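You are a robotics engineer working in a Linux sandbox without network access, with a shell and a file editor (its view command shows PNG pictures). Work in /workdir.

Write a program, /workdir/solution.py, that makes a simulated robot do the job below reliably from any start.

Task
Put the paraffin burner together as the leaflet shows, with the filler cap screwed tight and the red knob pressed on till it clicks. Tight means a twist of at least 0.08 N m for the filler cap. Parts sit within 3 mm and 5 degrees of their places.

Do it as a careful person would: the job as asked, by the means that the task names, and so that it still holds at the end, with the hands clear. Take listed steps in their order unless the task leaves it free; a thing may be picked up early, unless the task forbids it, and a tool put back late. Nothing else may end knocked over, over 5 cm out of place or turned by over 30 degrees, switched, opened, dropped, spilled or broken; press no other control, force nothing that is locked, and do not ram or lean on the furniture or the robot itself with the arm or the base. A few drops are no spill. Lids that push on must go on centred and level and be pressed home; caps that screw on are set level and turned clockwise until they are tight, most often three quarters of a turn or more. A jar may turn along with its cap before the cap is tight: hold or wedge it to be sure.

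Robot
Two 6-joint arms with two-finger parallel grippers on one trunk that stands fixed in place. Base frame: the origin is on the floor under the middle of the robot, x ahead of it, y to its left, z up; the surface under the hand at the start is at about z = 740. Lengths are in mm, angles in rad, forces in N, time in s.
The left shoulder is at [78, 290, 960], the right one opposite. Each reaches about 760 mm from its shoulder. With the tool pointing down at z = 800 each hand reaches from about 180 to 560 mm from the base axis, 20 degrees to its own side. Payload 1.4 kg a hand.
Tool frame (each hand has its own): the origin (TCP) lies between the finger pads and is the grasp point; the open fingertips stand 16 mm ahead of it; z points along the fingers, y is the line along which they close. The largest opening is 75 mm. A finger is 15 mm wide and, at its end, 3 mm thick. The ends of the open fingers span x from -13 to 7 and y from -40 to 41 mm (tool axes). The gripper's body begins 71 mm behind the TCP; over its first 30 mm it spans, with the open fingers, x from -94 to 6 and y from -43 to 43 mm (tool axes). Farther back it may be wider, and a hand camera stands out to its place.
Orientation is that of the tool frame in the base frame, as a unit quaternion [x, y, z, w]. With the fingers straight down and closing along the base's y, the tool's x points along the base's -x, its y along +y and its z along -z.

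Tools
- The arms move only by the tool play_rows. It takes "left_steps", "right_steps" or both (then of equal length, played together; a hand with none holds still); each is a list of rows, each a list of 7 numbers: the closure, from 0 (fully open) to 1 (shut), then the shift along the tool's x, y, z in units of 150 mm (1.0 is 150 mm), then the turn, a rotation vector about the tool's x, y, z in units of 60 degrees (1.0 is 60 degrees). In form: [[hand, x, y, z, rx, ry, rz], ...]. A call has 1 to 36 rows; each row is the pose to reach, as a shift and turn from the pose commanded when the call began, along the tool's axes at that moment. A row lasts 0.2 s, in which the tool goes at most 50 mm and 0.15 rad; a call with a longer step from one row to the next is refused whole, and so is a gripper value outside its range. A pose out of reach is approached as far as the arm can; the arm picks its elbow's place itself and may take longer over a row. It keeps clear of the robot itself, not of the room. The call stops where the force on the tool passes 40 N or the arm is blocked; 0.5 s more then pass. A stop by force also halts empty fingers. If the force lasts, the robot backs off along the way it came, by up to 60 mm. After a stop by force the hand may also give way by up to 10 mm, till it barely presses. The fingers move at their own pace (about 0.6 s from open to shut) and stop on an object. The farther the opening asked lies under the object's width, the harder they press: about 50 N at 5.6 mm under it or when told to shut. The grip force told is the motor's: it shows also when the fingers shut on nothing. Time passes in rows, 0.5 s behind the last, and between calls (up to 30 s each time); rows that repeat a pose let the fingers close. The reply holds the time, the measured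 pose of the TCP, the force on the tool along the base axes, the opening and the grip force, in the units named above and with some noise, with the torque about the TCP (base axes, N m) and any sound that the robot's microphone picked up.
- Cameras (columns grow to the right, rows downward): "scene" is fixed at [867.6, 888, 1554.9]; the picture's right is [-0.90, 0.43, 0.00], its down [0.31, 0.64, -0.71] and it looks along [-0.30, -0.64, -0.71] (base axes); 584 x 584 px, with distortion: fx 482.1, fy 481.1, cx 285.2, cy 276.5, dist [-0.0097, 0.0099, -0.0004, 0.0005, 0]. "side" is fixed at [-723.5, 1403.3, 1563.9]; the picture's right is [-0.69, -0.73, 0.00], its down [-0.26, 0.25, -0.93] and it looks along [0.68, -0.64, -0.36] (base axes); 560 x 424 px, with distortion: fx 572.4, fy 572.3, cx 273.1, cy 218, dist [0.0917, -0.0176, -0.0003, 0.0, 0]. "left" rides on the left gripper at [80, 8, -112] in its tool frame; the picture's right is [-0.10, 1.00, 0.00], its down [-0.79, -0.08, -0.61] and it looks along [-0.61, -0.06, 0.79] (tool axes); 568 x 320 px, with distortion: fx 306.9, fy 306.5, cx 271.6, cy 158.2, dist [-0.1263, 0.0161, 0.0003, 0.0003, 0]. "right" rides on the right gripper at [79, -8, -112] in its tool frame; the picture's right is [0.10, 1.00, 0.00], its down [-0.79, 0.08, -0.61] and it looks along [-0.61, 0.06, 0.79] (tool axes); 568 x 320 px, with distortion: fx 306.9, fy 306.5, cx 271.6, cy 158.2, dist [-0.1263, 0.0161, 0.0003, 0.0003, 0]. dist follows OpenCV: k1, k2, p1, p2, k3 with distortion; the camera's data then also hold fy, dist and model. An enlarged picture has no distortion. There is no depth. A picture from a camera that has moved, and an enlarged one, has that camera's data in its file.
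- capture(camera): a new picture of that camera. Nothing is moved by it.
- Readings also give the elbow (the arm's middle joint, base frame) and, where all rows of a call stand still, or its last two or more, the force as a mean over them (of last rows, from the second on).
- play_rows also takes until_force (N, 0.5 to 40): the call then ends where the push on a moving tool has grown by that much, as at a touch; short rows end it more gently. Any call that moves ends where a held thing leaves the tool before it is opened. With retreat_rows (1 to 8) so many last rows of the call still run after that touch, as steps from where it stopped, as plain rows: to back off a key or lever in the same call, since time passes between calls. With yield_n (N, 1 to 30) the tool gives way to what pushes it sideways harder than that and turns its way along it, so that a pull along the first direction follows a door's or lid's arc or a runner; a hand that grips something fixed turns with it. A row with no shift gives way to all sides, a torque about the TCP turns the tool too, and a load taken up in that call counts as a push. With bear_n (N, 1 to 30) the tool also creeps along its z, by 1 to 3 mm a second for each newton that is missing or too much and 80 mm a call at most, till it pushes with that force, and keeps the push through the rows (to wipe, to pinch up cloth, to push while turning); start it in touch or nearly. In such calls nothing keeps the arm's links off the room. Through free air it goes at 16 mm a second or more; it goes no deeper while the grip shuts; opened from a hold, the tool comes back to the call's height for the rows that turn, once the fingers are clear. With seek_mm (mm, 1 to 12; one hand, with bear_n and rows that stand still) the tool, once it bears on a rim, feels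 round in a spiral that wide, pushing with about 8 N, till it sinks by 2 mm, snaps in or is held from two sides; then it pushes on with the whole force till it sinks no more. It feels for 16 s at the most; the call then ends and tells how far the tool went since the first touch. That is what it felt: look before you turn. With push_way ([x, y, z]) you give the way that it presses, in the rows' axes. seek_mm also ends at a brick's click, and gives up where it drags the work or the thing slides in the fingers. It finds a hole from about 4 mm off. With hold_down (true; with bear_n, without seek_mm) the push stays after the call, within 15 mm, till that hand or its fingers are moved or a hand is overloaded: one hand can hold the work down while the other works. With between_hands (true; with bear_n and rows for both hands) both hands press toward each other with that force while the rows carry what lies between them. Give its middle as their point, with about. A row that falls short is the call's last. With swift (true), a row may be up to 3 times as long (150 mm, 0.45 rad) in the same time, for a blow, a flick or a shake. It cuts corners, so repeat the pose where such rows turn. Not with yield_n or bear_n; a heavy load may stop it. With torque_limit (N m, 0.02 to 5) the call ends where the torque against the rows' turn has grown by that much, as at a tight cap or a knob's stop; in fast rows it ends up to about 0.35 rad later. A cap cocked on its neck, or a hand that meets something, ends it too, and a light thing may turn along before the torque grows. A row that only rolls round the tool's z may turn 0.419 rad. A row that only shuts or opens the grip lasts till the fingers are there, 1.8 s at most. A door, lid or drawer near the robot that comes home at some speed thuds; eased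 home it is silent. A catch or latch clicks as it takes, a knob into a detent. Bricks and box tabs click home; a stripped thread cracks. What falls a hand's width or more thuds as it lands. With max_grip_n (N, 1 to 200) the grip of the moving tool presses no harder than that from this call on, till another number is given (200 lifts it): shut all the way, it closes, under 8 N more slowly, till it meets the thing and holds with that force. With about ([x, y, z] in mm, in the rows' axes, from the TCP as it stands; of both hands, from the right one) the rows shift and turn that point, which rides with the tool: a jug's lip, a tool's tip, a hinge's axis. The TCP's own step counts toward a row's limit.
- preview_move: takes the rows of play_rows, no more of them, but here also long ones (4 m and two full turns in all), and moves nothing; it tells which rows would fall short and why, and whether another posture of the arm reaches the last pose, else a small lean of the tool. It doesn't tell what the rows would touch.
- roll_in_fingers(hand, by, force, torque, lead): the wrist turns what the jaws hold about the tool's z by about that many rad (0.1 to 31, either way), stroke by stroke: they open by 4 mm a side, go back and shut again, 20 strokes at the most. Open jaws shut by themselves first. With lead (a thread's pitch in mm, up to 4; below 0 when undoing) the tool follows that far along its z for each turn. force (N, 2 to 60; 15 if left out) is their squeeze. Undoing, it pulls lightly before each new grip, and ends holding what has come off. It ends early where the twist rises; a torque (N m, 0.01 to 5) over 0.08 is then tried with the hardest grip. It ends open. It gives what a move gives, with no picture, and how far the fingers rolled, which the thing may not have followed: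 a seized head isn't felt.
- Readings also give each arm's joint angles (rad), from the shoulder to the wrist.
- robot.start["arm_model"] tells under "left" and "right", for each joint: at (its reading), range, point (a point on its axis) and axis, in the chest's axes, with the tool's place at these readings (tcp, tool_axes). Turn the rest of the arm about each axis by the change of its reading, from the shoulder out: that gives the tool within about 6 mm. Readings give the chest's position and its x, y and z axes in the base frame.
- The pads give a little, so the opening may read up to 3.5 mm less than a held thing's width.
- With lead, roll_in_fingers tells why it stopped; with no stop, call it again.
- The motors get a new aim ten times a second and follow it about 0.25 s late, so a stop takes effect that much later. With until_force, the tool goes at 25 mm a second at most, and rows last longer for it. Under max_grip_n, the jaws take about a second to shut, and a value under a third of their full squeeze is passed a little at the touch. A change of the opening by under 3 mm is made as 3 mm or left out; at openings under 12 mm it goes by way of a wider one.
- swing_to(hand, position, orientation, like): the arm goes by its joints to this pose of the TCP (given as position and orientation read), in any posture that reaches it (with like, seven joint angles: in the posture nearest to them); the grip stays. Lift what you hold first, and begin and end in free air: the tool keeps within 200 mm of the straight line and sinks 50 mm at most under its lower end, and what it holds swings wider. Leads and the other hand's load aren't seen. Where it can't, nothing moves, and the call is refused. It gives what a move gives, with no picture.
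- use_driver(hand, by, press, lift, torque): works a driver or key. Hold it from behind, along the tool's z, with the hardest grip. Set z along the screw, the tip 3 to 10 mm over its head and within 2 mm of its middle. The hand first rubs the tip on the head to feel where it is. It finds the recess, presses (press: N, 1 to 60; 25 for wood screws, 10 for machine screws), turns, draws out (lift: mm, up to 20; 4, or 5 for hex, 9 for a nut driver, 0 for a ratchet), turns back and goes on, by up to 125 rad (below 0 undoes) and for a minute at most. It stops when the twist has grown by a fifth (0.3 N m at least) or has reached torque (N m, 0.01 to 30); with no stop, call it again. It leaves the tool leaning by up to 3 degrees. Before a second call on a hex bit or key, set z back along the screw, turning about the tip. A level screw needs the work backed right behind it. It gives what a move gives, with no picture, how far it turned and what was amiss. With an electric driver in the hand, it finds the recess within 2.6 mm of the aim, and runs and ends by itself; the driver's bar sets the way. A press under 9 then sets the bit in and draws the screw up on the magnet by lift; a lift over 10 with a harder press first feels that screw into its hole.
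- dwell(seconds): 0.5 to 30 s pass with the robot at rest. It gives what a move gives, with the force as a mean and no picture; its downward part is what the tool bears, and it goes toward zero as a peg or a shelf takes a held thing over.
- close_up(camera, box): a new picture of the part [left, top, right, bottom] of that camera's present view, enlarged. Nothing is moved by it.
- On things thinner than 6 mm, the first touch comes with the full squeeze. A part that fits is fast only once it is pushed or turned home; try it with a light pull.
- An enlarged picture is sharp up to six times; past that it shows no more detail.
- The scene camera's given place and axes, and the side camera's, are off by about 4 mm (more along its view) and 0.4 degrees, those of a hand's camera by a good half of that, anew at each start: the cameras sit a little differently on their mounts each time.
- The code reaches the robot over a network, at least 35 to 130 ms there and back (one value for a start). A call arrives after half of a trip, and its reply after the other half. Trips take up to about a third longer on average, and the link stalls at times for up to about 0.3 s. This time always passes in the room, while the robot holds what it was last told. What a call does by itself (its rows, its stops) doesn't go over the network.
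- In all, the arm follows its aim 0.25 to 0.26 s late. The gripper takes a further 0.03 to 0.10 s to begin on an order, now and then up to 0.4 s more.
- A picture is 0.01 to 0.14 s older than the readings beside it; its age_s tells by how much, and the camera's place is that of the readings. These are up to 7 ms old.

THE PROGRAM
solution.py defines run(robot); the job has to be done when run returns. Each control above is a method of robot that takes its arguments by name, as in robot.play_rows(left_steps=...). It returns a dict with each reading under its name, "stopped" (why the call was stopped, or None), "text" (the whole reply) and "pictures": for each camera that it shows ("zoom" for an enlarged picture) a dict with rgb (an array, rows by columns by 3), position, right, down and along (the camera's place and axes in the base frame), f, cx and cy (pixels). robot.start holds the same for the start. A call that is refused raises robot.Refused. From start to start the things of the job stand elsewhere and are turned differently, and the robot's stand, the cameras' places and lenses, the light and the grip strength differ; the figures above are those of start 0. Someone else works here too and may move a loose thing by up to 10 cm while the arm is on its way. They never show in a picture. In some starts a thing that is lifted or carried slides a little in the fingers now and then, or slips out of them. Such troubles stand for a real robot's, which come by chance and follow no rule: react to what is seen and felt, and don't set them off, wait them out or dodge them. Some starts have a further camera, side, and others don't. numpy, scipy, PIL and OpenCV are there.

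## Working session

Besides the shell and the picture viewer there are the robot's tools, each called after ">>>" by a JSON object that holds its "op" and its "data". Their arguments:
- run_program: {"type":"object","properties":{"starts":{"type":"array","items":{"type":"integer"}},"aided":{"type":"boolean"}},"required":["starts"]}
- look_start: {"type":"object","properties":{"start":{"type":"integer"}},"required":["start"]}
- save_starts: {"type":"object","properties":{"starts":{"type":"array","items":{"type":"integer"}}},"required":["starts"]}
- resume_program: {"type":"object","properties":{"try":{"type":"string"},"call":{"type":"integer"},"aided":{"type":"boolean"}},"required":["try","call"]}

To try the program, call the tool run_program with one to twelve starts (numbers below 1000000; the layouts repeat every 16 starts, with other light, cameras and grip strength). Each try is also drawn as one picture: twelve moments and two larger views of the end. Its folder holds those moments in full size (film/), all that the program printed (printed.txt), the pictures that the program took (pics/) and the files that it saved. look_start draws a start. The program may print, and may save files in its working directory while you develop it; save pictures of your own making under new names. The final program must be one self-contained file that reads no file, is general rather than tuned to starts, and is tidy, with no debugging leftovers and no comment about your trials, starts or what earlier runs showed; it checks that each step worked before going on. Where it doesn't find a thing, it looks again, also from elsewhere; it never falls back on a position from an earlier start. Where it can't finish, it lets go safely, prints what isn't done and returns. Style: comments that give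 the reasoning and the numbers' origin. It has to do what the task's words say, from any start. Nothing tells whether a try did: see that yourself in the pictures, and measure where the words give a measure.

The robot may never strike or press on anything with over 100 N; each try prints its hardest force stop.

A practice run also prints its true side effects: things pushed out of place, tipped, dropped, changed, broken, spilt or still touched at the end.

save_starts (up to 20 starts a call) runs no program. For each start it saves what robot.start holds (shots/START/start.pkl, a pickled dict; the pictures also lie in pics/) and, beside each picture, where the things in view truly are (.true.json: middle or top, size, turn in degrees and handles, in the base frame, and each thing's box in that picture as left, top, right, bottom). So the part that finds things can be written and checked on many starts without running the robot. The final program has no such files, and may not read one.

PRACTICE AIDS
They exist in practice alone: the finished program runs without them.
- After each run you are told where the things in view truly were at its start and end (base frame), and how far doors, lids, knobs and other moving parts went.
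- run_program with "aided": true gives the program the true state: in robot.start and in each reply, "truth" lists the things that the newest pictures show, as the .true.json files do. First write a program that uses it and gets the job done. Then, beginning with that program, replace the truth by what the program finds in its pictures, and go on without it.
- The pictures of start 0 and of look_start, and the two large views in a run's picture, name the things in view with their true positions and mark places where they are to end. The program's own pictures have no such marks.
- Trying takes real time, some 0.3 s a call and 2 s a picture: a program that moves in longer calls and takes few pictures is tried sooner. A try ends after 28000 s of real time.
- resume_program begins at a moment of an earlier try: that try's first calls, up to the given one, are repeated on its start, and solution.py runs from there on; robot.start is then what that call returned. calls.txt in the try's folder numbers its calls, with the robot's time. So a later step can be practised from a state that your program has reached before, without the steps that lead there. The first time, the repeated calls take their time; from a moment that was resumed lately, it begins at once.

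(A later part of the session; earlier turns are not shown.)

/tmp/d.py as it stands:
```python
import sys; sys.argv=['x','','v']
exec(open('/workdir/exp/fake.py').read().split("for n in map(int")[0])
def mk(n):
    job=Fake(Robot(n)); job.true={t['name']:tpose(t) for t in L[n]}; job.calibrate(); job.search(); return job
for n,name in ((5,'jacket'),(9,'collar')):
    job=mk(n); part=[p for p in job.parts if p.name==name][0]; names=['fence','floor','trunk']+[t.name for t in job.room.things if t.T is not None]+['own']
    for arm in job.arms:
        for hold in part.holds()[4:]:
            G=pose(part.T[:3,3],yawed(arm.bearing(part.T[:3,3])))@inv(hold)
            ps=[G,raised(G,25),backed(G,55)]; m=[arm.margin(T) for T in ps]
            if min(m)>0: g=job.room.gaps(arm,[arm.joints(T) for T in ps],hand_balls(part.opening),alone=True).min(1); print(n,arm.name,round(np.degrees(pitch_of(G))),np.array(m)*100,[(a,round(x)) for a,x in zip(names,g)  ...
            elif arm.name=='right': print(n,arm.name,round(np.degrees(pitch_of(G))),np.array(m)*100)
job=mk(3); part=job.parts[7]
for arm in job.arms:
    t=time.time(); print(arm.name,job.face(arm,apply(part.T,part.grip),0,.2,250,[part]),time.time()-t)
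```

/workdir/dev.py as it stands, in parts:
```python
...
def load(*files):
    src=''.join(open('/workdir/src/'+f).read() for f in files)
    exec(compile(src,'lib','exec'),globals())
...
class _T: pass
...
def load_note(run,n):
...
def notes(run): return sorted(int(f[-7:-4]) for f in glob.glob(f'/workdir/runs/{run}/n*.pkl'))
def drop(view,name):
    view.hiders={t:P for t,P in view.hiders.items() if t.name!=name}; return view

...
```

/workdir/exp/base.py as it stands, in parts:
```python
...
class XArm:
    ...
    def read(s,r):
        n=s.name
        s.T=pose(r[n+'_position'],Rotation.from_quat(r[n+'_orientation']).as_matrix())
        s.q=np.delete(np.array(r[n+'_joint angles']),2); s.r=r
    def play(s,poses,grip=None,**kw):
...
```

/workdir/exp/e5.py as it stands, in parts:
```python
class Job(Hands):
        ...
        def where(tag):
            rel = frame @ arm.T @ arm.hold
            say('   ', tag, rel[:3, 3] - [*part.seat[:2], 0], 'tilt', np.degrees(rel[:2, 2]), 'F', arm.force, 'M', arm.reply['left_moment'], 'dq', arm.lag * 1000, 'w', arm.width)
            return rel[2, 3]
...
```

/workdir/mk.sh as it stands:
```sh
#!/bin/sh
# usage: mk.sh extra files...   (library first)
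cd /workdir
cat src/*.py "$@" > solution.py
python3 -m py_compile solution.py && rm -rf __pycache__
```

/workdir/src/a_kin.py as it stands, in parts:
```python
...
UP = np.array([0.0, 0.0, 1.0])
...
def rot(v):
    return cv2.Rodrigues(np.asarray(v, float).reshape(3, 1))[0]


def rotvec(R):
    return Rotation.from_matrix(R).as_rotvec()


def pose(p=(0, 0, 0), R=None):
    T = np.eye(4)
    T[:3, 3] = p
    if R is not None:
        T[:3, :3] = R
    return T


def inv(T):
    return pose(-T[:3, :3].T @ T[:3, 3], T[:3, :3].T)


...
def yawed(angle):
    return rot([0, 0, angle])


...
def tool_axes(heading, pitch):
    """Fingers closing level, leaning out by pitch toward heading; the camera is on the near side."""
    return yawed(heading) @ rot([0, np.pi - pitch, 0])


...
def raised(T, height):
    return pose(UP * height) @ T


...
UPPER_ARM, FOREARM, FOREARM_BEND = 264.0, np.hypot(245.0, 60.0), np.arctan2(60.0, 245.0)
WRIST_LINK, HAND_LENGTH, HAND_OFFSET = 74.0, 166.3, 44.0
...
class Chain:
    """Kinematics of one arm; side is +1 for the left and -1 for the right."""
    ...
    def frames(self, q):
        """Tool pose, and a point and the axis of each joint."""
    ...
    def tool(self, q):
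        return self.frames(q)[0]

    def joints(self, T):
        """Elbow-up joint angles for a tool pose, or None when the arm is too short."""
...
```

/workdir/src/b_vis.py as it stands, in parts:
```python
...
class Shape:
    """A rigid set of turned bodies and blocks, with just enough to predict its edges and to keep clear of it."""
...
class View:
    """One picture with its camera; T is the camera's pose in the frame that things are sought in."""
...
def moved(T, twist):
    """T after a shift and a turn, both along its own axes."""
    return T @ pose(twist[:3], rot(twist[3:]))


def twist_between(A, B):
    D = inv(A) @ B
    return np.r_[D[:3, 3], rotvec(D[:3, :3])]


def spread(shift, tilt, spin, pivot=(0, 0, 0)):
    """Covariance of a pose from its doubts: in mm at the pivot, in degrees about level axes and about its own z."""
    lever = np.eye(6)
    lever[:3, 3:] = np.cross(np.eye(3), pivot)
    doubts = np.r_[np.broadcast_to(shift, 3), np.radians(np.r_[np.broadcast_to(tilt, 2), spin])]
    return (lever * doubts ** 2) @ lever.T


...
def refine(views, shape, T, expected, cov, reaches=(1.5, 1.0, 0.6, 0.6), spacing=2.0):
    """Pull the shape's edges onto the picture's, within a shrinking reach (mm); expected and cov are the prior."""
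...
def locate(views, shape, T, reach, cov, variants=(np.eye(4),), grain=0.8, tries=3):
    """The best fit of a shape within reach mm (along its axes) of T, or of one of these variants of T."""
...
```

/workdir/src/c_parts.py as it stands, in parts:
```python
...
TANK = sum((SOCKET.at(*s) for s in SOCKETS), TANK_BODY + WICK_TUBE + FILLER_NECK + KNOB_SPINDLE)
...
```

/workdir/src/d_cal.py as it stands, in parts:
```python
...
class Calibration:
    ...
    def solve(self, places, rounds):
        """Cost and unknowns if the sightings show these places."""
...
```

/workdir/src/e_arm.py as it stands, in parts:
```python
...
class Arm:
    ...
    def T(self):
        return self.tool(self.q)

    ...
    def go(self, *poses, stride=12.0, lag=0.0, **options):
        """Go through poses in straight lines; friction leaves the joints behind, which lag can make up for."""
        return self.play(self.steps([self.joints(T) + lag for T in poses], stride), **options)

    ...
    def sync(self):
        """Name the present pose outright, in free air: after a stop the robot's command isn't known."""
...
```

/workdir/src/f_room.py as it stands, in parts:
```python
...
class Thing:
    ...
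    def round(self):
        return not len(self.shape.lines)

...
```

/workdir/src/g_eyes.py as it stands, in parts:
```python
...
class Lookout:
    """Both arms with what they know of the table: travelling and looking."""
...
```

View /workdir/v/a.png

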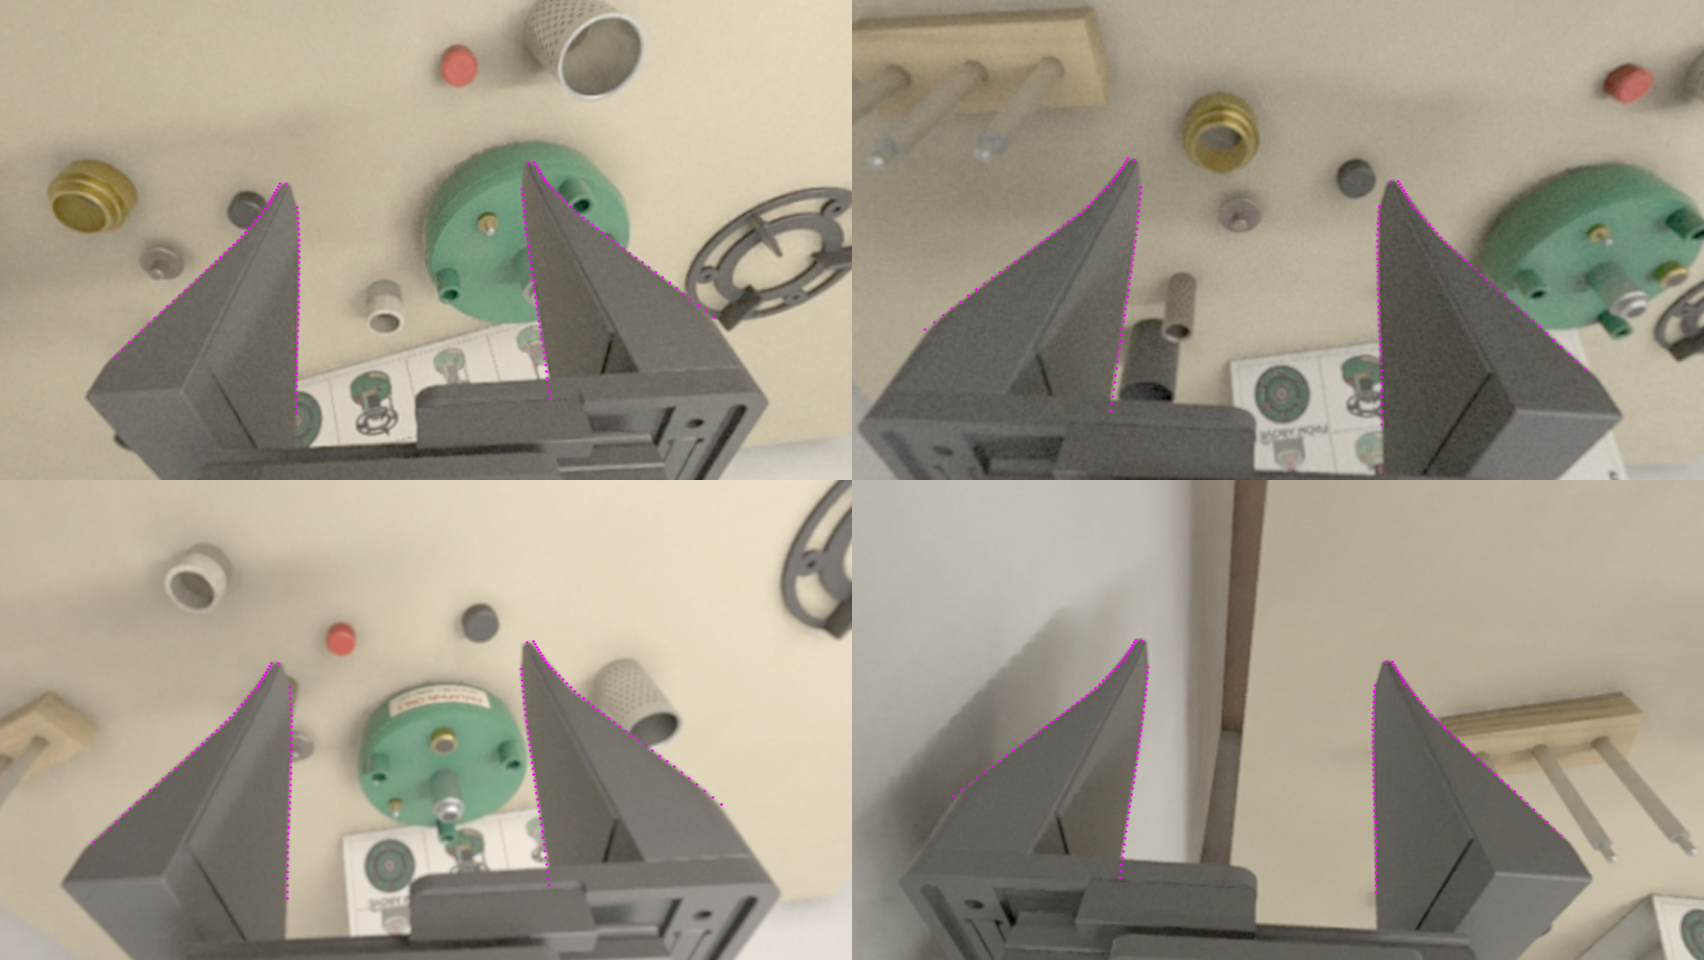

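```bash
cd /workdir && cat > /tmp/a.py <<'E'
exec(open('/workdir/dev.py').read())
np.set_printoptions(precision=1,suppress=True,linewidth=200,formatter={'float':lambda x:'%5.1f'%x})
run=sys.argv[1]; out=[]
for n in notes(run):
    if not int(sys.argv[2])<=n<=int(sys.argv[3]): continue
    r=pickle.load(open(f'runs/{run}/n{n:03d}.pkl','rb'))
    if r['tag'].startswith('sight') and len(r['views'])==2:
        tag,V,items,rest=load_note(run,n); v=drop(V[0],'tank'); sh,T=items[0]
        f=locate([v],sh,T,2,spread(10,3,3,(0,0,90)),spins if 0 else (np.eye(4),)); f=refine([v],sh,f.T,f.T,spread(10,3,3,(0,0,90)))
        q=r['views'][0]['q']; name=r['views'][0]['arm']; ch=Chain(1 if name=='left' else -1)
        j=json.load(open(f'runs/{run}/pics/000_{name}.json')); 
        s=pickle.load(open('shots/0/start.pkl','rb')); M=inv(ch.tool(np.delete(s[name+'_joint angles'],2)))@View(s['pictures'][name]).T
        true=T@inv(f.T)@v.T@inv(M); read=ch.tool(q)
        out.append((np.degrees(q[2]),'%3d %s %s q3 %.0f  dp'%(n,tag[6:12],name[0],np.degrees(q[2])),true[:3,3]-read[:3,3],np.degrees(rotvec(true[:3,:3]@read[:3,:3].T)),'%.2f %.2f'%(rest[0],f.support)))
for o in sorted(out,key=lambda o:o[0])[::int(sys.argv[4])]: print(*o[1:])
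E
python3 /tmp/a.py 016_start57 30 162 2
```

```text
110 narrow l q3 41  dp [ 16.2   7.4  -1.0] [  3.2  -4.2  -3.1] 0.37 0.36
102 narrow l q3 42  dp [ 16.1   7.6  -1.2] [  3.1  -4.3  -3.2] 0.38 0.36
156 jacket l q3 43  dp [ 13.9   8.4   2.8] [  2.9  -4.6  -2.9] 0.43 0.33
159 jacket l q3 48  dp [ 12.9   8.6   2.0] [  2.6  -4.8  -3.1] 0.50 0.26
 58 wick l q3 50  dp [ 13.9   2.4  -1.5] [  3.3  -4.9  -2.9] 0.72 0.56
157 jacket l q3 51  dp [ 14.3   5.1  -1.7] [  3.1  -5.4  -3.5] 0.50 0.22
 94 narrow l q3 53  dp [ 13.1   3.7  -1.5] [  3.5  -5.0  -3.0] 0.32 0.27
104 narrow l q3 54  dp [ 12.2   5.6   0.8] [  2.8  -4.6  -3.4] 0.37 0.33
103 narrow l q3 55  dp [ 12.2   7.0  -0.0] [  2.1  -5.0  -4.5] 0.38 0.37
 75 collar l q3 56  dp [ 11.8   3.6  -0.6] [  3.2  -4.9  -2.7] 0.55 0.31
 74 collar l q3 57  dp [ 11.1   3.8  -0.3] [  3.0  -4.9  -2.7] 0.54 0.31
 34 knob l q3 61  dp [ 11.2   1.6   3.4] [  3.0  -4.8  -2.2] 0.73 0.72
 62 wick l q3 63  dp [ 10.6   1.6   0.8] [  3.3  -5.0  -2.8] 0.70 0.58
124 narrow l q3 64  dp [  7.5   1.4   5.2] [  3.4  -4.7  -2.9] 0.39 0.34
127 narrow l q3 66  dp [  9.0   4.2   3.8] [  2.6  -4.8  -3.8] 0.39 0.39
 44 filler l q3 66  dp [ 10.3   3.6  -2.5] [  2.7  -5.3  -3.4] 0.59 0.52
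125 narrow l q3 67  dp [  8.9   3.5   4.0] [  2.7  -4.7  -3.9] 0.41 0.38
 43 filler l q3 67  dp [  9.8   3.5  -2.4] [  2.6  -5.3  -3.5] 0.60 0.48
 46 filler l q3 68  dp [ 10.5   3.1  -1.5] [  2.5  -5.2  -3.7] 0.62 0.49
145 wide t l q3 70  dp [  8.8   1.5   3.9] [  3.3  -5.0  -2.8] 0.46 0.33
```

```bash
cd /workdir && cat exp/calfit6.py | head -60; cat > /tmp/b.py <<'E'
exec(open('/workdir/dev.py').read())
out=[]
run=sys.argv[1]
s=pickle.load(open('shots/0/start.pkl','rb'))
for n in notes(run):
    if n>int(sys.argv[2]): break
    r=pickle.load(open(f'runs/{run}/n{n:03d}.pkl','rb'))
    if r['tag'].startswith(('sight','cal','after')):
        tag,V,items,rest=load_note(run,n); sh,T=items[0]
        for v,d in zip(V,r['views']):
            if tag=='cal':
                names=[t.name for t in v.hiders]
            drop(v,'tank')
            if len(items)>1: t=_T(); t.name='x'; t.shape=items[1][0]; v.hiders[t]=items[1][1]
            sh2=Shape(sh.rings,TANK.circles,TANK.walls)
            f=refine([v],sh2,T,T,spread(10,3,3,(0,0,90)))
            if f.support>.3 and f.count>100: out.append(dict(n=n,tag=tag,arm=d['arm'],q=d['q'],seen=inv(v.T)@f.T,cov=f.cov,sup=f.support,count=f.count))
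pickle.dump(out,open(f'/tmp/sg_{run}.pkl','wb')); print(len(out))
E
python3 /tmp/b.py 016_start57 178 & python3 /tmp/b.py 016_start48 160; wait
```

```text
exec(open('dev.py').read()); load('e_arm.py')
from scipy.optimize import minimize
from scipy.linalg import block_diag
def linkframes(ch,q):
    s=ch.side; steps=[((0,0,0),(0,0,-s)),((20,0,0),(0,1,0)),((0,0,UPPER_ARM),(0,1,0)),((-60.,0,245.),(0,1,0)),((0,0,WRIST_LINK),(-s,0,0)),((0,0,0),(0,1,0))]
    p,R,F=ch.base,np.eye(3),[]
    for (o,a),x in zip(steps,q):
        p=p+R@o; F.append(pose(p,R)); R=R@rot(np.multiply(a,x))
    return F
sets=[]
for f in sorted(glob.glob('runs/011_*/truth.pkl'))+[f'runs/010_start{s}/truth.pkl' for s in (24,26,27,28)]:
    tr=pickle.load(open(f,'rb'))
    for k,n in enumerate(('left','right')):
        cal=Calibration(); a=Arm.__new__(Arm); a.name=n; a.chain=Chain(1-2*k); a.slots=slice(18*k,18*k+18); a.given_mount=tr['mounts'][k]; a.calibration=cal
        cal.sightings=[(a,q,seen,cov) for m,q,gm,seen,cov in tr['sightings']['start25' in f:] if m==n]; cal.places=[0]*len(cal.sightings)
        c,x=cal.solve(cal.places,6); cal.x=x; F={}; r=[]
        for si in cal.sightings:
            P,J,W=cal.linearise(si,x); r.append(twist_between(P,cal.tank())+J@x[a.slots]); q=si[1]
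            def carried(G):
                R=P[:3,:3].T@G[:3,:3]; return np.block([[R,np.cross(R.T,-apply(inv(P),G[:3,3])).T],[np.zeros((3,3)),R]])
            C=[carried(a.footing()@G) for G in linkframes(a.chain,q+x[a.slots][:6])]; Jq=J[:,:6]
            for key,v in dict(off123=Jq[:,:3],off456=Jq[:,3:],camt=J[:,6:9],camr=J[:,9:12],base=J[:,12:15],tilt=J[:,15:],truth=np.eye(6)*[100,100,3,0,0,1],
                tw2=C[1][:,[3,5]],tw3=C[2][:,[3,5]],tw4=C[3][:,[3,5]],tw5=C[4][:,4:],tw6=C[5][:,[3,5]],sh=np.hstack([c[:,:3] for c in C[1:]]),
                slope=Jq*(q-[0,.4,1.3,.8,1.57,0]),cross=np.hstack([Jq[:,[i]]*(q-[0,.4,1.3,.8,1.57,0]) for i in range(6)]),
                _p1=Jq[:,:1],_p23=Jq[:,1:3],_p456=Jq[:,3:],_cov=np.linalg.cholesky(si[3]),_t=np.eye(6)[:,:3]).items(): F.setdefault(key,[]).append(v)
        K={k:(block_diag(*[m@m.T for m in v]) if k[0]=='_' else np.vstack(v)@np.vstack(v).T) for k,v in F.items()}
        sets.append((np.concatenate(r),K,f,n))
d=np.pi/180
init=dict(off123=d,off456=2*d,camt=2,camr=.2*d,base=6,tilt=.5*d,tw2=.5*d,tw3=.5*d,tw4=.5*d,tw5=.5*d,tw6=.5*d,sh=1,slope=.5*d,cross=.3*d,_p1=.15*d,_p23=.05*d,_p456=.1*d,_cov=.5,_t=.3)
def fit(keys,S=None):
    def f(z):
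        c=0; g=np.zeros(len(z)); v=np.exp(2*z)
        for r,K,_,_ in S or sets:
            M=K['truth']+sum(vi*K[k] for vi,k in zip(v,keys)); Si=np.linalg.inv(M); a=Si@r
            c+=r@a+np.linalg.slogdet(M)[1]; M=Si-np.outer(a,a); g+=[2*vi*(M*K[k]).sum() for vi,k in zip(v,keys)]
        return c,g
    o=minimize(f,np.log([init[k] for k in keys]),jac=True,method='L-BFGS-B')
    print('%.0f'%o.fun,{k:round(float(np.exp(z)/(1 if k in('sh','base','camt','_cov','_t') else d)),2) for k,z in zip(keys,o.x)})
b=['off123','off456','camt','camr','base','tilt','_p1','_p23','_p456','_cov','_t']
for e in ([],['tw2','tw3','tw4','tw5','tw6'],['sh'],['slope'],['cross'],['tw2','tw3','tw4','tw5','tw6','sh']): fit(b+e)
S=[s for s in sets if not('start22' in s[2] and s[3]=='right')]
for e in ([],['tw2','tw3','tw4','tw5','tw6'],['sh'],['cross']): fit(b+e,S)
115
105
```

```bash
cd /workdir && cat > /tmp/c.py <<'E'
exec(open('/workdir/dev.py').read())
from scipy.optimize import least_squares
np.set_printoptions(precision=1,suppress=True,linewidth=200)
s0=pickle.load(open('shots/0/start.pkl','rb'))
TR={'016_start57':(568,282,-65),'016_start48':(503,240,-145)}
def fk(ch,q,ph=0,tw=None):
    s=ch.side; steps=[((0,0,0),(0,0,-s)),((20,0,0),(0,1,0)),((0,0,UPPER_ARM),(0,1,0)),((-60.,0,245.),(0,1,0)),((0,0,WRIST_LINK),(-s,0,0)),((0,0,0),(0,1,0))]
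    p,R=ch.base,np.eye(3)
    for k,((o,a),x) in enumerate(zip(steps,q)):
        p=p+R@o
        if k==2: R=R@yawed(ph)
        if tw is not None: R=R@rot(tw[k])
        R=R@rot(np.multiply(a,x))
    R=R@ch.flange
    return pose(p+R@[HAND_OFFSET,0,HAND_LENGTH],R)
d=np.pi/180
for run in TR:
  S=pickle.load(open(f'/tmp/sg_{run}.pkl','rb'))
  for name in ('left','right'):
    ch=Chain(1 if name=='left' else -1); M=inv(ch.tool(np.delete(s0[name+'_joint angles'],2)))@View(s0['pictures'][name]).T
    D=[x for x in S if x['arm']==name]; K0=pose([*TR[run][:2],740],yawed(TR[run][2]*d))
    Ws=[]
    for x in D:
        r=K0[:3,3]-ch.base; j=np.r_[K0[:3,:3].T@np.cross(UP,r),0,0,1]*.14*d
        Ws.append(np.linalg.cholesky(np.linalg.inv(x['cov']+spread(.5,.1,.1)+np.outer(j,j))).T)
    def model(sd):
        keys=list(sd); sig=np.concatenate([sd[k] for k in keys]); idx=np.cumsum([0]+[len(sd[k]) for k in keys])
        def res(z,raw=False):
            P={k:(z*sig)[a:b] for k,a,b in zip(keys,idx,idx[1:])}; g=lambda k,n:P.get(k,np.zeros(n))
            B=moved(pose(ch.base),g('base',6))@pose(-ch.base); Mt=moved(M,g('cam',6)); K=moved(K0,np.r_[P['tank'][:2],0,0,0,P['tank'][2]]); o=[]
            for x,W in zip(D,Ws):
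                T=B@fk(ch,x['q']+g('off',6),g('ph',1)[0],g('tw',18).reshape(6,3)); T[:3,:3]=rot(g('rot',3))@T[:3,:3]
                e=twist_between(T@Mt@x['seen'],K); o.append(W@e)
            return P if raw else np.r_[np.concatenate(o),z]
        o=least_squares(res,np.zeros(len(sig)),loss='soft_l1',f_scale=2,max_nfev=12); P=res(o.x,True)
        print('   cost %.0f of %d'%(2*o.cost,6*len(D)),{k:(v/d if k in('off','ph','rot') else v*np.r_[1,1,1,57,57,57]) for k,v in P.items() if k not in('tank','tw')})
    c=dict(tank=[.6,.6,.6*d],cam=[2.5]*3+[.2*d]*3); print(run,name)
    model(dict(c,off=[.8*d]*3+[2.5*d]*3,base=[8]*3+[.5*d]*3))
    model(dict(c,off=[5*d]*6,ph=[5*d]))
    model(dict(c,off=[5*d]*6,ph=[5*d],base=[8]*3+[.5*d]*3))
    model(dict(c,rot=[5*d]*3,base=[8]*3+[2*d]*3))
E
OMP_NUM_THREADS=1 python3 /tmp/c.py | sed 's/array//g; s/  */ /g'
```

```text
016_start57 left
 cost 539 of 216 {'cam': ([-1.3, -0.9, -2. , -0.2, -0.1, -0. ]), 'off': ([ 0.1, -0.8, 2.5, -7.3, 2.5, -4.2]), 'base': ([-17.3, -5.2, 9.5, -0.2, 0.9, -0.1])}
 cost 799 of 216 {'cam': ([-1.1, -4.3, -4.2, -0.1, -0. , 0. ]), 'off': ([ 0.9, -3.8, 6.9, -7.8, 2.2, -3.6]), 'ph': ([0.2])}
 cost 519 of 216 {'cam': ([-1.5, -0.9, -2.1, -0.2, -0.1, -0. ]), 'off': ([ 0.4, -1.4, 2.7, -7.4, 2.4, -4.2]), 'ph': ([0.3]), 'base': ([-16.8, -4.8, 10. , -0.3, 1.4, -0. ])}
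 cost 917 of 216 {'cam': ([ 0.6, 2.9, 7.8, 1.5, -0.2, 1. ]), 'rot': ([ 4.6, -7.1, -2.4]), 'base': ([-5.2, 4.2, 8.3, -2.3, 0.6, 0.1])}
016_start57 right
 cost 264 of 414 {'cam': ([-3.2, -2. , -1.4, 0. , -0.1, 0. ]), 'off': ([-0.1, 1.3, 0.3, -0.9, 0.9, 0.5]), 'base': ([-3.9, 3.9, 3.8, -0. , -1.1, -0. ])}
 cost 365 of 414 {'cam': ([-2.2, 0.6, -2. , 0.1, -0.4, -0.2]), 'off': ([ 0.7, 0.8, -0.4, -0.1, 0.2, 0.1]), 'ph': ([-0.9])}
 cost 261 of 414 {'cam': ([-3.2, -2. , -1.4, 0.1, -0.1, 0. ]), 'off': ([-0.2, 1.5, 0.3, -0.9, 0.9, 0.5]), 'ph': ([0.]), 'base': ([-4.3, 3.9, 4.2, 0. , -1.1, -0. ])}
 cost 313 of 414 {'cam': ([-2.7, -1.3, 0.2, 0.2, -0.9, 0.4]), 'rot': ([-0.3, -1.4, 0.7]), 'base': ([-5.6, 5.7, 5.3, -0.6, 0.5, -0.6])}
016_start48 left
 cost 101 of 324 {'cam': ([ 0.1, 0.3, 1.4, -0.2, 0.2, 0.1]), 'off': ([ 0.8, 0.4, -0. , 1.1, 3.4, -1.4]), 'base': ([ 3.9, -3.8, -4.2, -0.2, -0.6, -0.3])}
 cost 164 of 324 {'cam': ([ 0.5, -0.9, 2.3, -0.4, 0.1, 0.1]), 'off': ([ 1.7, -0.1, 0.4, 0.8, 3.5, -1.3]), 'ph': ([0.])}
 cost 97 of 324 {'cam': ([ 0.1, 0.3, 1.4, -0.2, 0.2, 0.1]), 'off': ([ 1.4, 0.4, -0. , 1.1, 3.4, -1.4]), 'ph': ([0.]), 'base': ([ 4.1, -1.5, -4.2, -0.2, -0.7, -0. ])}
 cost 667 of 324 {'cam': ([-6.1, -3.3, -1. , -0.9, 1.7, -0.1]), 'rot': ([ 4.3, 1.8, -3.4]), 'base': ([ 2.6, 0.1, -7.7, -1.2, -0.5, 0.3])}
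016_start48 right
 cost 175 of 366 {'cam': ([ 1. , 0.9, -6.1, 0. , 0. , -0. ]), 'off': ([-0.2, 0.8, 0.2, -5.1, -1.9, 0.5]), 'base': ([-15.8, -5. , 8.2, -0.3, -0.6, -0.1])}
 cost 416 of 366 {'cam': ([ 3.2, 3.4, -9.9, -0.3, -0.1, -0.2]), 'off': ([ 0.5, 0.6, -1.1, -3.4, -1.7, 0.1]), 'ph': ([-0.4])}
 cost 301 of 366 {'cam': ([ 1.3, 0.5, -2.9, -0. , -0. , -0. ]), 'off': ([-0.3, 0.7, -0.2, -4.5, -2.1, 0.3]), 'ph': ([-0.4]), 'base': ([-17.8, -6.2, 6. , -0.1, -0.5, -0. ])}
 cost 2339 of 366 {'cam': ([-1.6, 14.4, -3.4, 0.6, -0.3, 0.1]), 'rot': ([ 3.4, -2. , 0.7]), 'base': ([-8.8, 4.1, -9.3, 0.8, -0.5, -0.1])}
```

```bash
cd /workdir && python3 - <<'E'
s=open('/tmp/c.py').read()
s=s.replace("T=B@fk(ch,x['q']+g('off',6),g('ph',1)[0],g('tw',18).reshape(6,3))","""qq=x['q']+g('off',6)
                if 'c' in P:
                    T,pp,aa=ch.frames(x['q']); J=np.r_[np.cross(aa,T[:3,3]-pp).T,aa.T]; dq=np.linalg.solve(J,np.r_[P['c'],0,0,0]); m=0.1*np.exp(P['m'][0])
                    if mode=='max': qq=qq+dq*min(1,m/np.abs(dq).max())
                    if mode=='cart': B=B@pose(P['c']*min(1,m/(1e-9+np.abs(dq).max())))
                    if mode=='lin': qq=qq+dq
                    if mode=='pre': 
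                        q2=ch.joints(pose(P['c'])@T); qq=qq if q2 is None else q2+g('off',6)
                T=B@fk(ch,qq,g('ph',1)[0],g('tw',18).reshape(6,3)); B=B0""").replace("o=[]","o=[]; B0=B").replace("def model(sd):","def model(sd,mode=''):").replace("else v*np.r_[1,1,1,57,57,57])","else v if k=='c' else 100*np.exp(v) if k=='m' else v*np.r_[1,1,1,57,57,57])").replace("print('   cost","print(mode,'   cost").replace("np.abs(dq).max())\n","(1e-9+np.abs(dq).max()))\n",1)
s=s[:s.index("    model(dict(c,off=[.8")]+"""    if (run,name) in (('016_start57','left'),('016_start48','right')):
      for mode in ('max','cart','lin','pre'): model(dict(c,off=[.8*d]*3+[3*d]*3,base=[1]*3+[.4*d]*3,c=[15]*3,m=[1]),mode)
"""
open('/tmp/d.py','w').write(s)
E
OMP_NUM_THREADS=1 python3 /tmp/d.py | sed 's/array//g; s/  */ /g'
```

```text
016_start57 left
max cost 187 of 216 {'cam': ([-2. , -5.8, 0.6, -0.2, -0.1, -0. ]), 'off': ([-0.6, -0.4, 0.2, -4.9, 2.2, -3.9]), 'base': ([-0.2, 0.3, -2.1, 0.3, 0.5, 0.1]), 'c': ([-19.8, -15.5, 8.6]), 'm': ([130.6])}
cart cost 190 of 216 {'cam': ([-1.9, -5.9, 0.5, -0.2, -0.1, -0. ]), 'off': ([-0.7, -0.4, 0.1, -4.9, 2. , -3.9]), 'base': ([-0.9, 0.4, -2.2, 0.3, 0.6, 0.1]), 'c': ([-19.9, -16.1, 8.2]), 'm': ([134.8])}
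lin cost 576 of 216 {'cam': ([-1. , -2. , -2.9, -0.3, -0.1, -0. ]), 'off': ([-0.1, -0.9, 2.9, -7.3, 2.7, -4.3]), 'base': ([-3.9, 0.1, -0.6, -0.2, 0.7, 0. ]), 'c': ([-9.6, -8.7, 10.3]), 'm': ([100.])}
pre cost 551 of 216 {'cam': ([-1.1, -0.8, -2.2, -0.2, -0.1, -0. ]), 'off': ([ 0.1, -0.6, 2.3, -7.1, 2.6, -4.1]), 'base': ([-0.5, -0. , 0.2, -0.2, 0.7, -0. ]), 'c': ([-16.2, -6. , 7.9]), 'm': ([100.])}
016_start57 right
016_start48 left
016_start48 right
max cost 157 of 366 {'cam': ([ 1.1, -0.7, -6.9, 0. , 0. , 0. ]), 'off': ([-0.4, 1. , 0.6, -5.5, -1.7, 0.4]), 'base': ([-0.2, -0.1, -0. , -0.2, -0.7, -0.1]), 'c': ([-16.3, -2.1, 11.5]), 'm': ([170.5])}
cart cost 218 of 366 {'cam': ([ 1.6, -0. , -7. , 0.1, 0. , -0. ]), 'off': ([-0.4, 1. , 0.5, -5.5, -2. , 0.6]), 'base': ([-0.1, -0.1, 0. , -0.3, -0.8, -0.1]), 'c': ([-16.7, -2.7, 10.7]), 'm': ([176.5])}
lin cost 154 of 366 {'cam': ([ 1.1, -0.2, -7.1, 0.1, 0. , -0. ]), 'off': ([-0.2, 1.1, 0.5, -5.5, -1.8, 0.5]), 'base': ([-0.4, -0.2, 0.2, 0. , -0.8, -0. ]), 'c': ([-13.7, -4.3, 10.4]), 'm': ([100.])}
pre cost 164 of 366 {'cam': ([ 1.3, 0.5, -7.5, 0.2, 0. , -0. ]), 'off': ([ 0.1, 1.5, 0.5, -5.5, -1.6, 0.5]), 'base': ([-0.7, -0.5, 0.1, 0.4, -1. , 0. ]), 'c': ([-10.7, -6.7, 8.7]), 'm': ([100.])}
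```

```bash
cd /workdir && python3 - <<'E'
s=open('/tmp/d.py').read()
s=s.replace("np.r_[P['c'],0,0,0])","np.r_[P['c']-g('k',1)[0]*J[:3]@P['off'],0,0,0])").replace("v if k=='c'","v if k=='c' else v*100 if k=='k'")
s=s.replace("if mode=='lin':","if mode=='all': dq=dq+P['off']; qq=x['q']+dq*min(1,m/(1e-9+np.abs(dq).max()))\n                    if mode=='norm': qq=qq+dq*min(1,m/(1e-9+np.linalg.norm(dq)))\n                    if mode=='lin':")
s=s[:s.index("    if (run,name) in")]+"""    if (run,name)!=('016_start57','right'):
      for mode in ('max','all','norm'): model(dict(c,off=[.8*d]*3+[3*d]*3,base=[1]*3+[.4*d]*3,c=[15]*3,m=[1],k=[1]),mode)
"""
s=s.replace('max_nfev=12','max_nfev=25')
open('/tmp/e.py','w').write(s)
E
OMP_NUM_THREADS=1 python3 /tmp/e.py | sed 's/array//g; s/  */ /g'
```

```text
016_start57 left
max cost 188 of 216 {'cam': ([-2.1, -5.2, 0.7, -0.2, -0.1, 0. ]), 'off': ([-0.6, -0.2, 0.4, -5.1, 2.3, -3.9]), 'base': ([-1.1, 0.3, -1.3, 0.2, 0.3, 0.1]), 'c': ([-17.9, -14.7, 8.5]), 'm': ([123.]), 'k': ([7.3])}
all cost 576 of 216 {'cam': ([-0.9, -2.3, -3.6, -0.3, -0.1, -0. ]), 'off': ([-0.1, -0.7, 2.6, -7. , 2.6, -4.1]), 'base': ([-2.5, 0.1, -0.4, -0.1, 0.6, -0. ]), 'c': ([-12.4, -9.9, 9.5]), 'm': ([147.7]), 'k': ([-9.7])}
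norm cost 186 of 216 {'cam': ([-2.3, -4.7, 1. , -0.1, -0.1, 0. ]), 'off': ([-0.7, -0.2, 0.5, -5.2, 2.3, -3.9]), 'base': ([-0.6, 0.3, -1.7, 0.2, 0.2, 0.1]), 'c': ([-18.6, -15.2, 9.1]), 'm': ([170.7]), 'k': ([10.6])}
016_start57 right
016_start48 left
max cost 99 of 324 {'cam': ([ 0. , 0.6, 1.7, -0.2, 0.2, 0.1]), 'off': ([ 0.6, 0.4, -0. , 1.2, 3.4, -1.3]), 'base': ([ 0.1, 0. , -0. , -0.2, -0.6, -0.2]), 'c': ([ 3.6, -6.4, -4.2]), 'm': ([100.]), 'k': ([-5.])}
all cost 99 of 324 {'cam': ([ 0. , 0.6, 1.7, -0.2, 0.2, 0.1]), 'off': ([ 0.6, 0.4, -0. , 1.2, 3.4, -1.3]), 'base': ([ 0.1, 0. , -0. , -0.2, -0.6, -0.2]), 'c': ([ 3.6, -6.4, -4.2]), 'm': ([100.]), 'k': ([-5.])}
norm cost 99 of 324 {'cam': ([ 0. , 0.6, 1.7, -0.2, 0.2, 0.1]), 'off': ([ 0.6, 0.4, -0. , 1.2, 3.4, -1.3]), 'base': ([ 0.1, 0. , -0. , -0.2, -0.6, -0.2]), 'c': ([ 3.6, -6.4, -4.2]), 'm': ([100.]), 'k': ([-5.])}
016_start48 right
max cost 151 of 366 {'cam': ([ 1.1, -0.2, -6.9, 0.1, -0. , -0. ]), 'off': ([-0. , 1.2, 0.6, -5.6, -1.7, 0.5]), 'base': ([-0.4, -0.3, -0.2, 0.1, -0.8, -0. ]), 'c': ([-12.5, -5.2, 11.4]), 'm': ([112.7]), 'k': ([3.])}
all cost 153 of 366 {'cam': ([ 1.1, 0. , -6.8, 0.1, 0. , -0. ]), 'off': ([-0.1, 1.2, 0.6, -5.6, -1.8, 0.5]), 'base': ([-0.4, -0.2, 0.2, 0. , -0.8, 0. ]), 'c': ([-12.4, -5.3, 10.4]), 'm': ([129.3]), 'k': ([2.8])}
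norm cost 151 of 366 {'cam': ([ 0.9, 0.3, -7. , 0.1, 0. , -0. ]), 'off': ([-0.1, 1.2, 0.5, -5.6, -1.7, 0.5]), 'base': ([-0.4, -0.3, -0. , 0.1, -0.8, -0. ]), 'c': ([-13.1, -4.7, 10.4]), 'm': ([167.8]), 'k': ([3.3])}
```

```bash
cd /workdir && cat > /tmp/f.py <<'E'
exec(open('/workdir/dev.py').read())
s0=pickle.load(open('shots/0/start.pkl','rb'))
def chains(*cs): return Shape(lines=[np.r_[a,b]*[1,s,1,1,s,1] for c in cs for a,b in zip(c,c[1:]) for s in (1,-1)])
JAWS=chains([(-10.8,37.5,8),(-25,37.5,-12),(-32.6,37.5,-25)],[(6.4,38,14.5),(6.4,39.5,14.5)],[(7.4,40.2,13),(7.4,41.3,0),(7.4,45.2,-15),(7.4,51.2,-30),(7.4,61,-54)])
for run in ('016_start57','016_start48'):
  for name in ('left','right'):
    ch=Chain(1 if name=='left' else -1); M=inv(ch.tool(np.delete(s0[name+'_joint angles'],2)))@View(s0['pictures'][name]).T
    for f in sorted(glob.glob(f'runs/{run}/pics/0*_{name}.png'))[:4]:
        j=json.load(open(f[:-4]+'.json')); j['rgb']=cv2.imread(f)[:,:,::-1]; v=View(j); v.T=M
        fit=locate([v],JAWS,np.eye(4),9,spread(2.5,.01,.01)); print(run,name,twist_between(M,inv(fit.T)@M)[:3],round(fit.support,2),fit.T[:3,3])
E
python3 /tmp/f.py
```

```text
016_start57 left [-1.9  -3.75 -0.61] 0.71 [-3.51  1.57 -1.81]
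016_start57 left [-1.91 -3.75 -0.62] 0.71 [-3.51  1.57 -1.8 ]
016_start57 left [-1.9  -3.77 -0.53] 0.71 [-3.48  1.57 -1.89]
016_start57 left [-1.91 -3.8  -0.51] 0.72 [-3.49  1.58 -1.92]
016_start57 right [-2.24 -1.01  0.43] 0.71 [-0.32  2.28 -0.96]
016_start57 right [-2.25 -1.14  0.42] 0.64 [-0.42  2.3  -1.03]
016_start57 right [-2.25 -1.14  0.42] 0.64 [-0.42  2.3  -1.03]
016_start57 right [-2.21 -1.12  0.38] 0.59 [-0.43  2.26 -0.99]
016_start48 left [-0.52 -0.08  1.41] 0.65 [ 0.74  0.59 -1.16]
016_start48 left [-0.51 -0.07  1.36] 0.65 [ 0.72  0.58 -1.12]
016_start48 left [-0.58 -0.07  1.39] 0.68 [ 0.74  0.65 -1.14]
016_start48 left [-0.51 -0.12  1.46] 0.64 [ 0.74  0.59 -1.23]
016_start48 right [-0.44  2.25 -5.34] 0.6 [-1.44  0.59  5.6 ]
016_start48 right [-0.6   1.84 -4.3 ] 0.5 [-1.12  0.72  4.52]
016_start48 right [-0.6   1.83 -4.26] 0.49 [-1.11  0.72  4.48]
016_start48 right [-0.61  1.75 -3.97] 0.47 [-0.99  0.71  4.21]
```

```bash
cd /workdir && python3 - <<'E'
s=open('/tmp/e.py').read()
f=open('/tmp/f.py').read().split('\n')
s=s.replace("d=np.pi/180","d=np.pi/180\n"+f[2]+"\n"+f[3])
s=s[:s.index("    if (run,name)!=")]+"""    j=json.load(open(f'runs/{run}/pics/000_{name}.json')); j['rgb']=cv2.imread(f'runs/{run}/pics/000_{name}.png')[:,:,::-1]; v=View(j); v.T=M
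    fit=locate([v],JAWS,np.eye(4),9,spread(5,.2,.2,M[:3,3])); print('   fingers',twist_between(M,inv(fit.T)@M)*[1,1,1,57,57,57],fit.support); M=inv(fit.T)@M
    model(dict(tank=c['tank'],off=[.8*d]*3+[3*d]*3,base=[.01]*3+[.4*d]*3,c=[12]*3,m=[.3]),'max')
    model(dict(tank=c['tank'],cam=[.7]*3+[.2*d]*3,off=[.8*d]*3+[3*d]*3,base=[.01]*3+[.4*d]*3,c=[12]*3,m=[.3]),'max')
"""
open('/tmp/g.py','w').write(s)
E
OMP_NUM_THREADS=1 python3 /tmp/g.py | sed 's/array//g; s/  */ /g'
```

```text
016_start57 left
 fingers [-1.9 -3.7 -0.6 0. 0. 0. ] 0.7264819088304707
max cost 218 of 216 {'off': ([-0.5, -0.1, 0.6, -5.7, 2.2, -4. ]), 'base': ([-0. , 0. , -0. , 0.1, 0.3, 0.1]), 'c': ([-19.6, -13.8, 7.3]), 'm': ([130.8])}
max cost 198 of 216 {'cam': ([-0.1, -1.9, 0.6, -0.3, -0.1, -0. ]), 'off': ([-0.6, -0.5, 0.4, -5.2, 2.2, -3.9]), 'base': ([-0. , 0. , -0. , 0.2, 0.6, 0.1]), 'c': ([-19.2, -14.9, 7.8]), 'm': ([126.3])}
016_start57 right
 fingers [-2.2 -1. 0.5 0. 0. 0. ] 0.7155346898450465
max cost 281 of 414 {'off': ([-0.2, 1.4, 0.4, -1. , 0.9, 0.4]), 'base': ([-0. , -0. , -0. , -0. , -1.1, -0.1]), 'c': ([-4.9, 2.7, 3.8]), 'm': ([100.])}
max cost 270 of 414 {'cam': ([-0.5, -0.5, -1.3, 0. , -0.1, 0. ]), 'off': ([-0.2, 1.4, 0.3, -0.9, 0.9, 0.4]), 'base': ([-0. , -0. , 0. , -0. , -1.1, -0. ]), 'c': ([-5. , 4.1, 3.5]), 'm': ([100.])}
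016_start48 left
 fingers [-0.5 -0.1 1.5 0. 0. 0.1] 0.6846989443186177
max cost 136 of 324 {'off': ([ 0.4, 1. , 0. , 1. , 3.4, -1.4]), 'base': ([-0. , 0. , -0. , -0.2, -1.4, -0.1]), 'c': ([ 3.6, -8. , -4.2]), 'm': ([100.])}
max cost 100 of 324 {'cam': ([ 0.4, 0.4, 0.1, -0.2, 0.2, 0.1]), 'off': ([ 0.7, 0.3, -0. , 1.2, 3.4, -1.4]), 'base': ([ 0. , 0. , -0. , -0.2, -0.6, -0.2]), 'c': ([ 3.8, -5.5, -4.3]), 'm': ([100.])}
016_start48 right
 fingers [-0.5 2.6 -6.4 0. 0. -0. ] 0.7383456062482372
max cost 178 of 366 {'off': ([-0.2, 1.1, 0.3, -5.2, -1.8, 0.4]), 'base': ([-0. , -0. , -0. , -0.1, -0.8, -0.1]), 'c': ([-16.1, -4.1, 7. ]), 'm': ([142.3])}
max cost 155 of 366 {'cam': ([ 0.5, -0.6, -0.9, 0.1, 0.1, -0. ]), 'off': ([ 0.2, 1.2, 0.4, -5.3, -1.8, 0.5]), 'base': ([-0. , -0. , 0. , 0.1, -0.8, 0.1]), 'c': ([-10. , -8.6, 7.2]), 'm': ([117.5])}
```

```bash
cd /workdir && cat > exp/e10.py <<'E'


def run(robot):
    job = Lookout(robot); arm = job.arms[0]; rec = []; rng = np.random.default_rng(0)
    def log(tag, G):
        rec.append((tag, arm.T, G))
    arm.sync()
    def wobble(T, amp, n, drop=0, depth=50):
        F = pose(T[:3, 3] - depth * UP)
        return [raised(F @ pose(R=rot(amp * (1 - k / n) * np.array([np.cos(k * np.pi / 2), 0.6 * np.sin(k * np.pi / 2), np.sin(k * np.pi / 2)]))) @ inv(F) @ T, -drop * k / n) for k in range(n + 1)]
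    def cmd(Ts): return [arm.chain.tool(arm.joints(T)) for T in Ts]
    for name, D, pitch in (('far', 470, 0.6), ('mid', 380, 0.3)):
        T = pose([60 + D, 300, 985], tool_axes(0, pitch))
        while name == 'far' and arm.joints(T)[2] > 1.05:
            T = pose([2, 0, 0]) @ T
        goal = arm.joints(T)
        arm.go(T, stride=25)
        down = goal - arm.joints(raised(T, 12))
        back = np.where(np.abs(down) > 0.003, np.sign(down), 1.0) * np.array([0.012, 0, 0, 0.012, 0.022, 0.022])
        amp = np.array([0.012, 0.02, -0.02, 0.02, 0.025, 0.025])
        for k in range(9):
            for v in ('wob24', 'wob12', 'joint', 'same', 'big', 'along'):
                pre = [arm.chain.tool(goal + rng.normal(0, 0.015, 6))] * 3
                if v == 'wob24': rows = cmd(wobble(T, 0.02, 24))
                if v == 'wob12': rows = cmd(wobble(T, 0.02, 12))
                if v == 'big': rows = cmd(wobble(T, 0.035, 32))
                if v == 'along': rows = cmd(wobble(T, 0.025, 32, 6))
                if v == 'joint': rows = [arm.chain.tool(goal + amp * (1 - n / 27) * np.sin(np.pi / 2 * n + np.array([1, 0, 0, 0, 1, 0]) * np.pi / 2)) for n in range(28)]
                if v == 'same': rows = [arm.chain.tool(goal - down * a - back * b) for a, b in ((1, 0), (1.2, 1), (1.2, 1), (1.2, 1), (0.8, 0), (0.5, 0), (0.25, 0), (0.1, 0), (0, 0))]
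                arm.play(pre + rows)
                if v == 'along':
                    log(name + ' along end', raised(T, -6)); continue
                log(name + ' ' + v, T)
                arm.play(cmd([raised(T, -z) for z in ((6,) if v == 'wob12' else range(1, 7))])); log(name + ' ' + v + ' end', raised(T, -6))
    pickle.dump(rec, open('rec.pkl', 'wb'))
E
./mk.sh exp/dbg.py exp/e10.py
```

```text
(no output)
```

>>> {"op": "run_program", "data": {"starts": [57,48], "aided": true}}

```text
start 57: the program ran to its end; ended at 793 s after 201 calls; force stops 0; side effects: none; picture: runs/018_start57/film.png
truly, at the start (base frame, mm): paraffin burner tank middle [568.0, 282.0, 791.0], turned -95.0 degrees; burner wick middle [330.0, 119.0, 762.0], turned -77.0 degrees; burner collar middle [763.0, -174.0, 758.0], turned -142.0 degrees; narrow flame tube middle [459.0, 139.0, 773.0], turned -6.0 degrees; wide flame tube middle [517.0, 475.0, 780.0], turned -17.0 degrees; burner jacket middle [689.0, -79.0, 780.0], turned 3.0 degrees; flame spreader middle [534.0, 128.0, 754.0], turned -112.0 degrees; burner leg middle [455.0, -96.0, 819.0], turned -72.0 degrees; burner leg middle [470.0, -144.0, 819.0], turned -72.0 degrees; burner leg middle [485.0, -191.0, 819.0], turned -72.0 degrees; pot stand middle [403.0, 695.0, 753.0], turned -50.0 degrees; filler cap middle [420.0, 335.0, 749.0], turned 37.0 degrees; wick knob middle [412.0, 209.0, 749.0], turned 137.0 degrees; leg holder middle [470.0, -144.0, 756.0], turned -72.0 degrees
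truly, at the end (base frame, mm): paraffin burner tank middle [568.0, 282.0, 791.0], turned -95.0 degrees; burner wick middle [330.0, 119.0, 762.0], turned -77.0 degrees; burner collar middle [763.0, -174.0, 758.0], turned -142.0 degrees; narrow flame tube middle [459.0, 139.0, 773.0], turned -6.0 degrees; wide flame tube middle [517.0, 475.0, 780.0], turned -17.0 degrees; burner jacket middle [689.0, -79.0, 780.0], turned 3.0 degrees; flame spreader middle [534.0, 128.0, 754.0], turned -112.0 degrees; burner leg middle [455.0, -96.0, 819.0], turned -72.0 degrees; burner leg middle [470.0, -144.0, 819.0], turned -72.0 degrees; burner leg middle [485.0, -191.0, 819.0], turned -72.0 degrees; pot stand middle [403.0, 695.0, 753.0], turned -50.0 degrees; filler cap middle [420.0, 335.0, 749.0], turned 37.0 degrees; wick knob middle [412.0, 209.0, 749.0], turned 137.0 degrees; leg holder middle [470.0, -144.0, 756.0], turned -72.0 degrees; burner leaflet middle [809.0, 345.0, 873.0], turned -90.0 degrees

start 48: the program ran to its end; ended at 794 s after 201 calls; force stops 0; side effects: none; picture: runs/018_start48/film.png
truly, at the start (base frame, mm): paraffin burner tank middle [503.0, 240.0, 791.0], turned -175.0 degrees; burner wick middle [573.0, 100.0, 762.0], turned 11.0 degrees; burner collar middle [400.0, -119.0, 758.0], turned 132.0 degrees; narrow flame tube middle [581.0, -155.0, 773.0], turned 54.0 degrees; wide flame tube middle [327.0, 272.0, 780.0], turned 156.0 degrees; burner jacket middle [669.0, -188.0, 780.0], turned 52.0 degrees; flame spreader middle [482.0, -100.0, 754.0], turned 180.0 degrees; burner leg middle [346.0, -232.0, 819.0], turned -83.0 degrees; burner leg middle [352.0, -282.0, 819.0], turned -83.0 degrees; burner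 leg middle [358.0, -331.0, 819.0], turned -83.0 degrees; pot stand middle [608.0, 523.0, 753.0], turned 64.0 degrees; filler cap middle [439.0, 0.0, 749.0], turned -118.0 degrees; wick knob middle [341.0, 196.0, 749.0], turned -36.0 degrees; leg holder middle [352.0, -282.0, 756.0], turned -83.0 degrees
truly, at the end (base frame, mm): paraffin burner tank middle [503.0, 240.0, 791.0], turned -175.0 degrees; burner wick middle [573.0, 100.0, 762.0], turned 11.0 degrees; burner collar middle [400.0, -119.0, 758.0], turned 132.0 degrees; narrow flame tube middle [581.0, -155.0, 773.0], turned 54.0 degrees; wide flame tube middle [327.0, 272.0, 780.0], turned 156.0 degrees; burner jacket middle [669.0, -188.0, 780.0], turned 52.0 degrees; flame spreader middle [482.0, -100.0, 754.0], turned 180.0 degrees; burner leg middle [346.0, -232.0, 819.0], turned -83.0 degrees; burner leg middle [352.0, -282.0, 819.0], turned -83.0 degrees; burner leg middle [358.0, -331.0, 819.0], turned -83.0 degrees; pot stand middle [608.0, 523.0, 753.0], turned 64.0 degrees; filler cap middle [439.0, 0.0, 749.0], turned -118.0 degrees; wick knob middle [341.0, 196.0, 749.0], turned -36.0 degrees; leg holder middle [352.0, -282.0, 756.0], turned -83.0 degrees; burner leaflet middle [766.0, 127.0, 873.0], turned -78.0 degrees
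```

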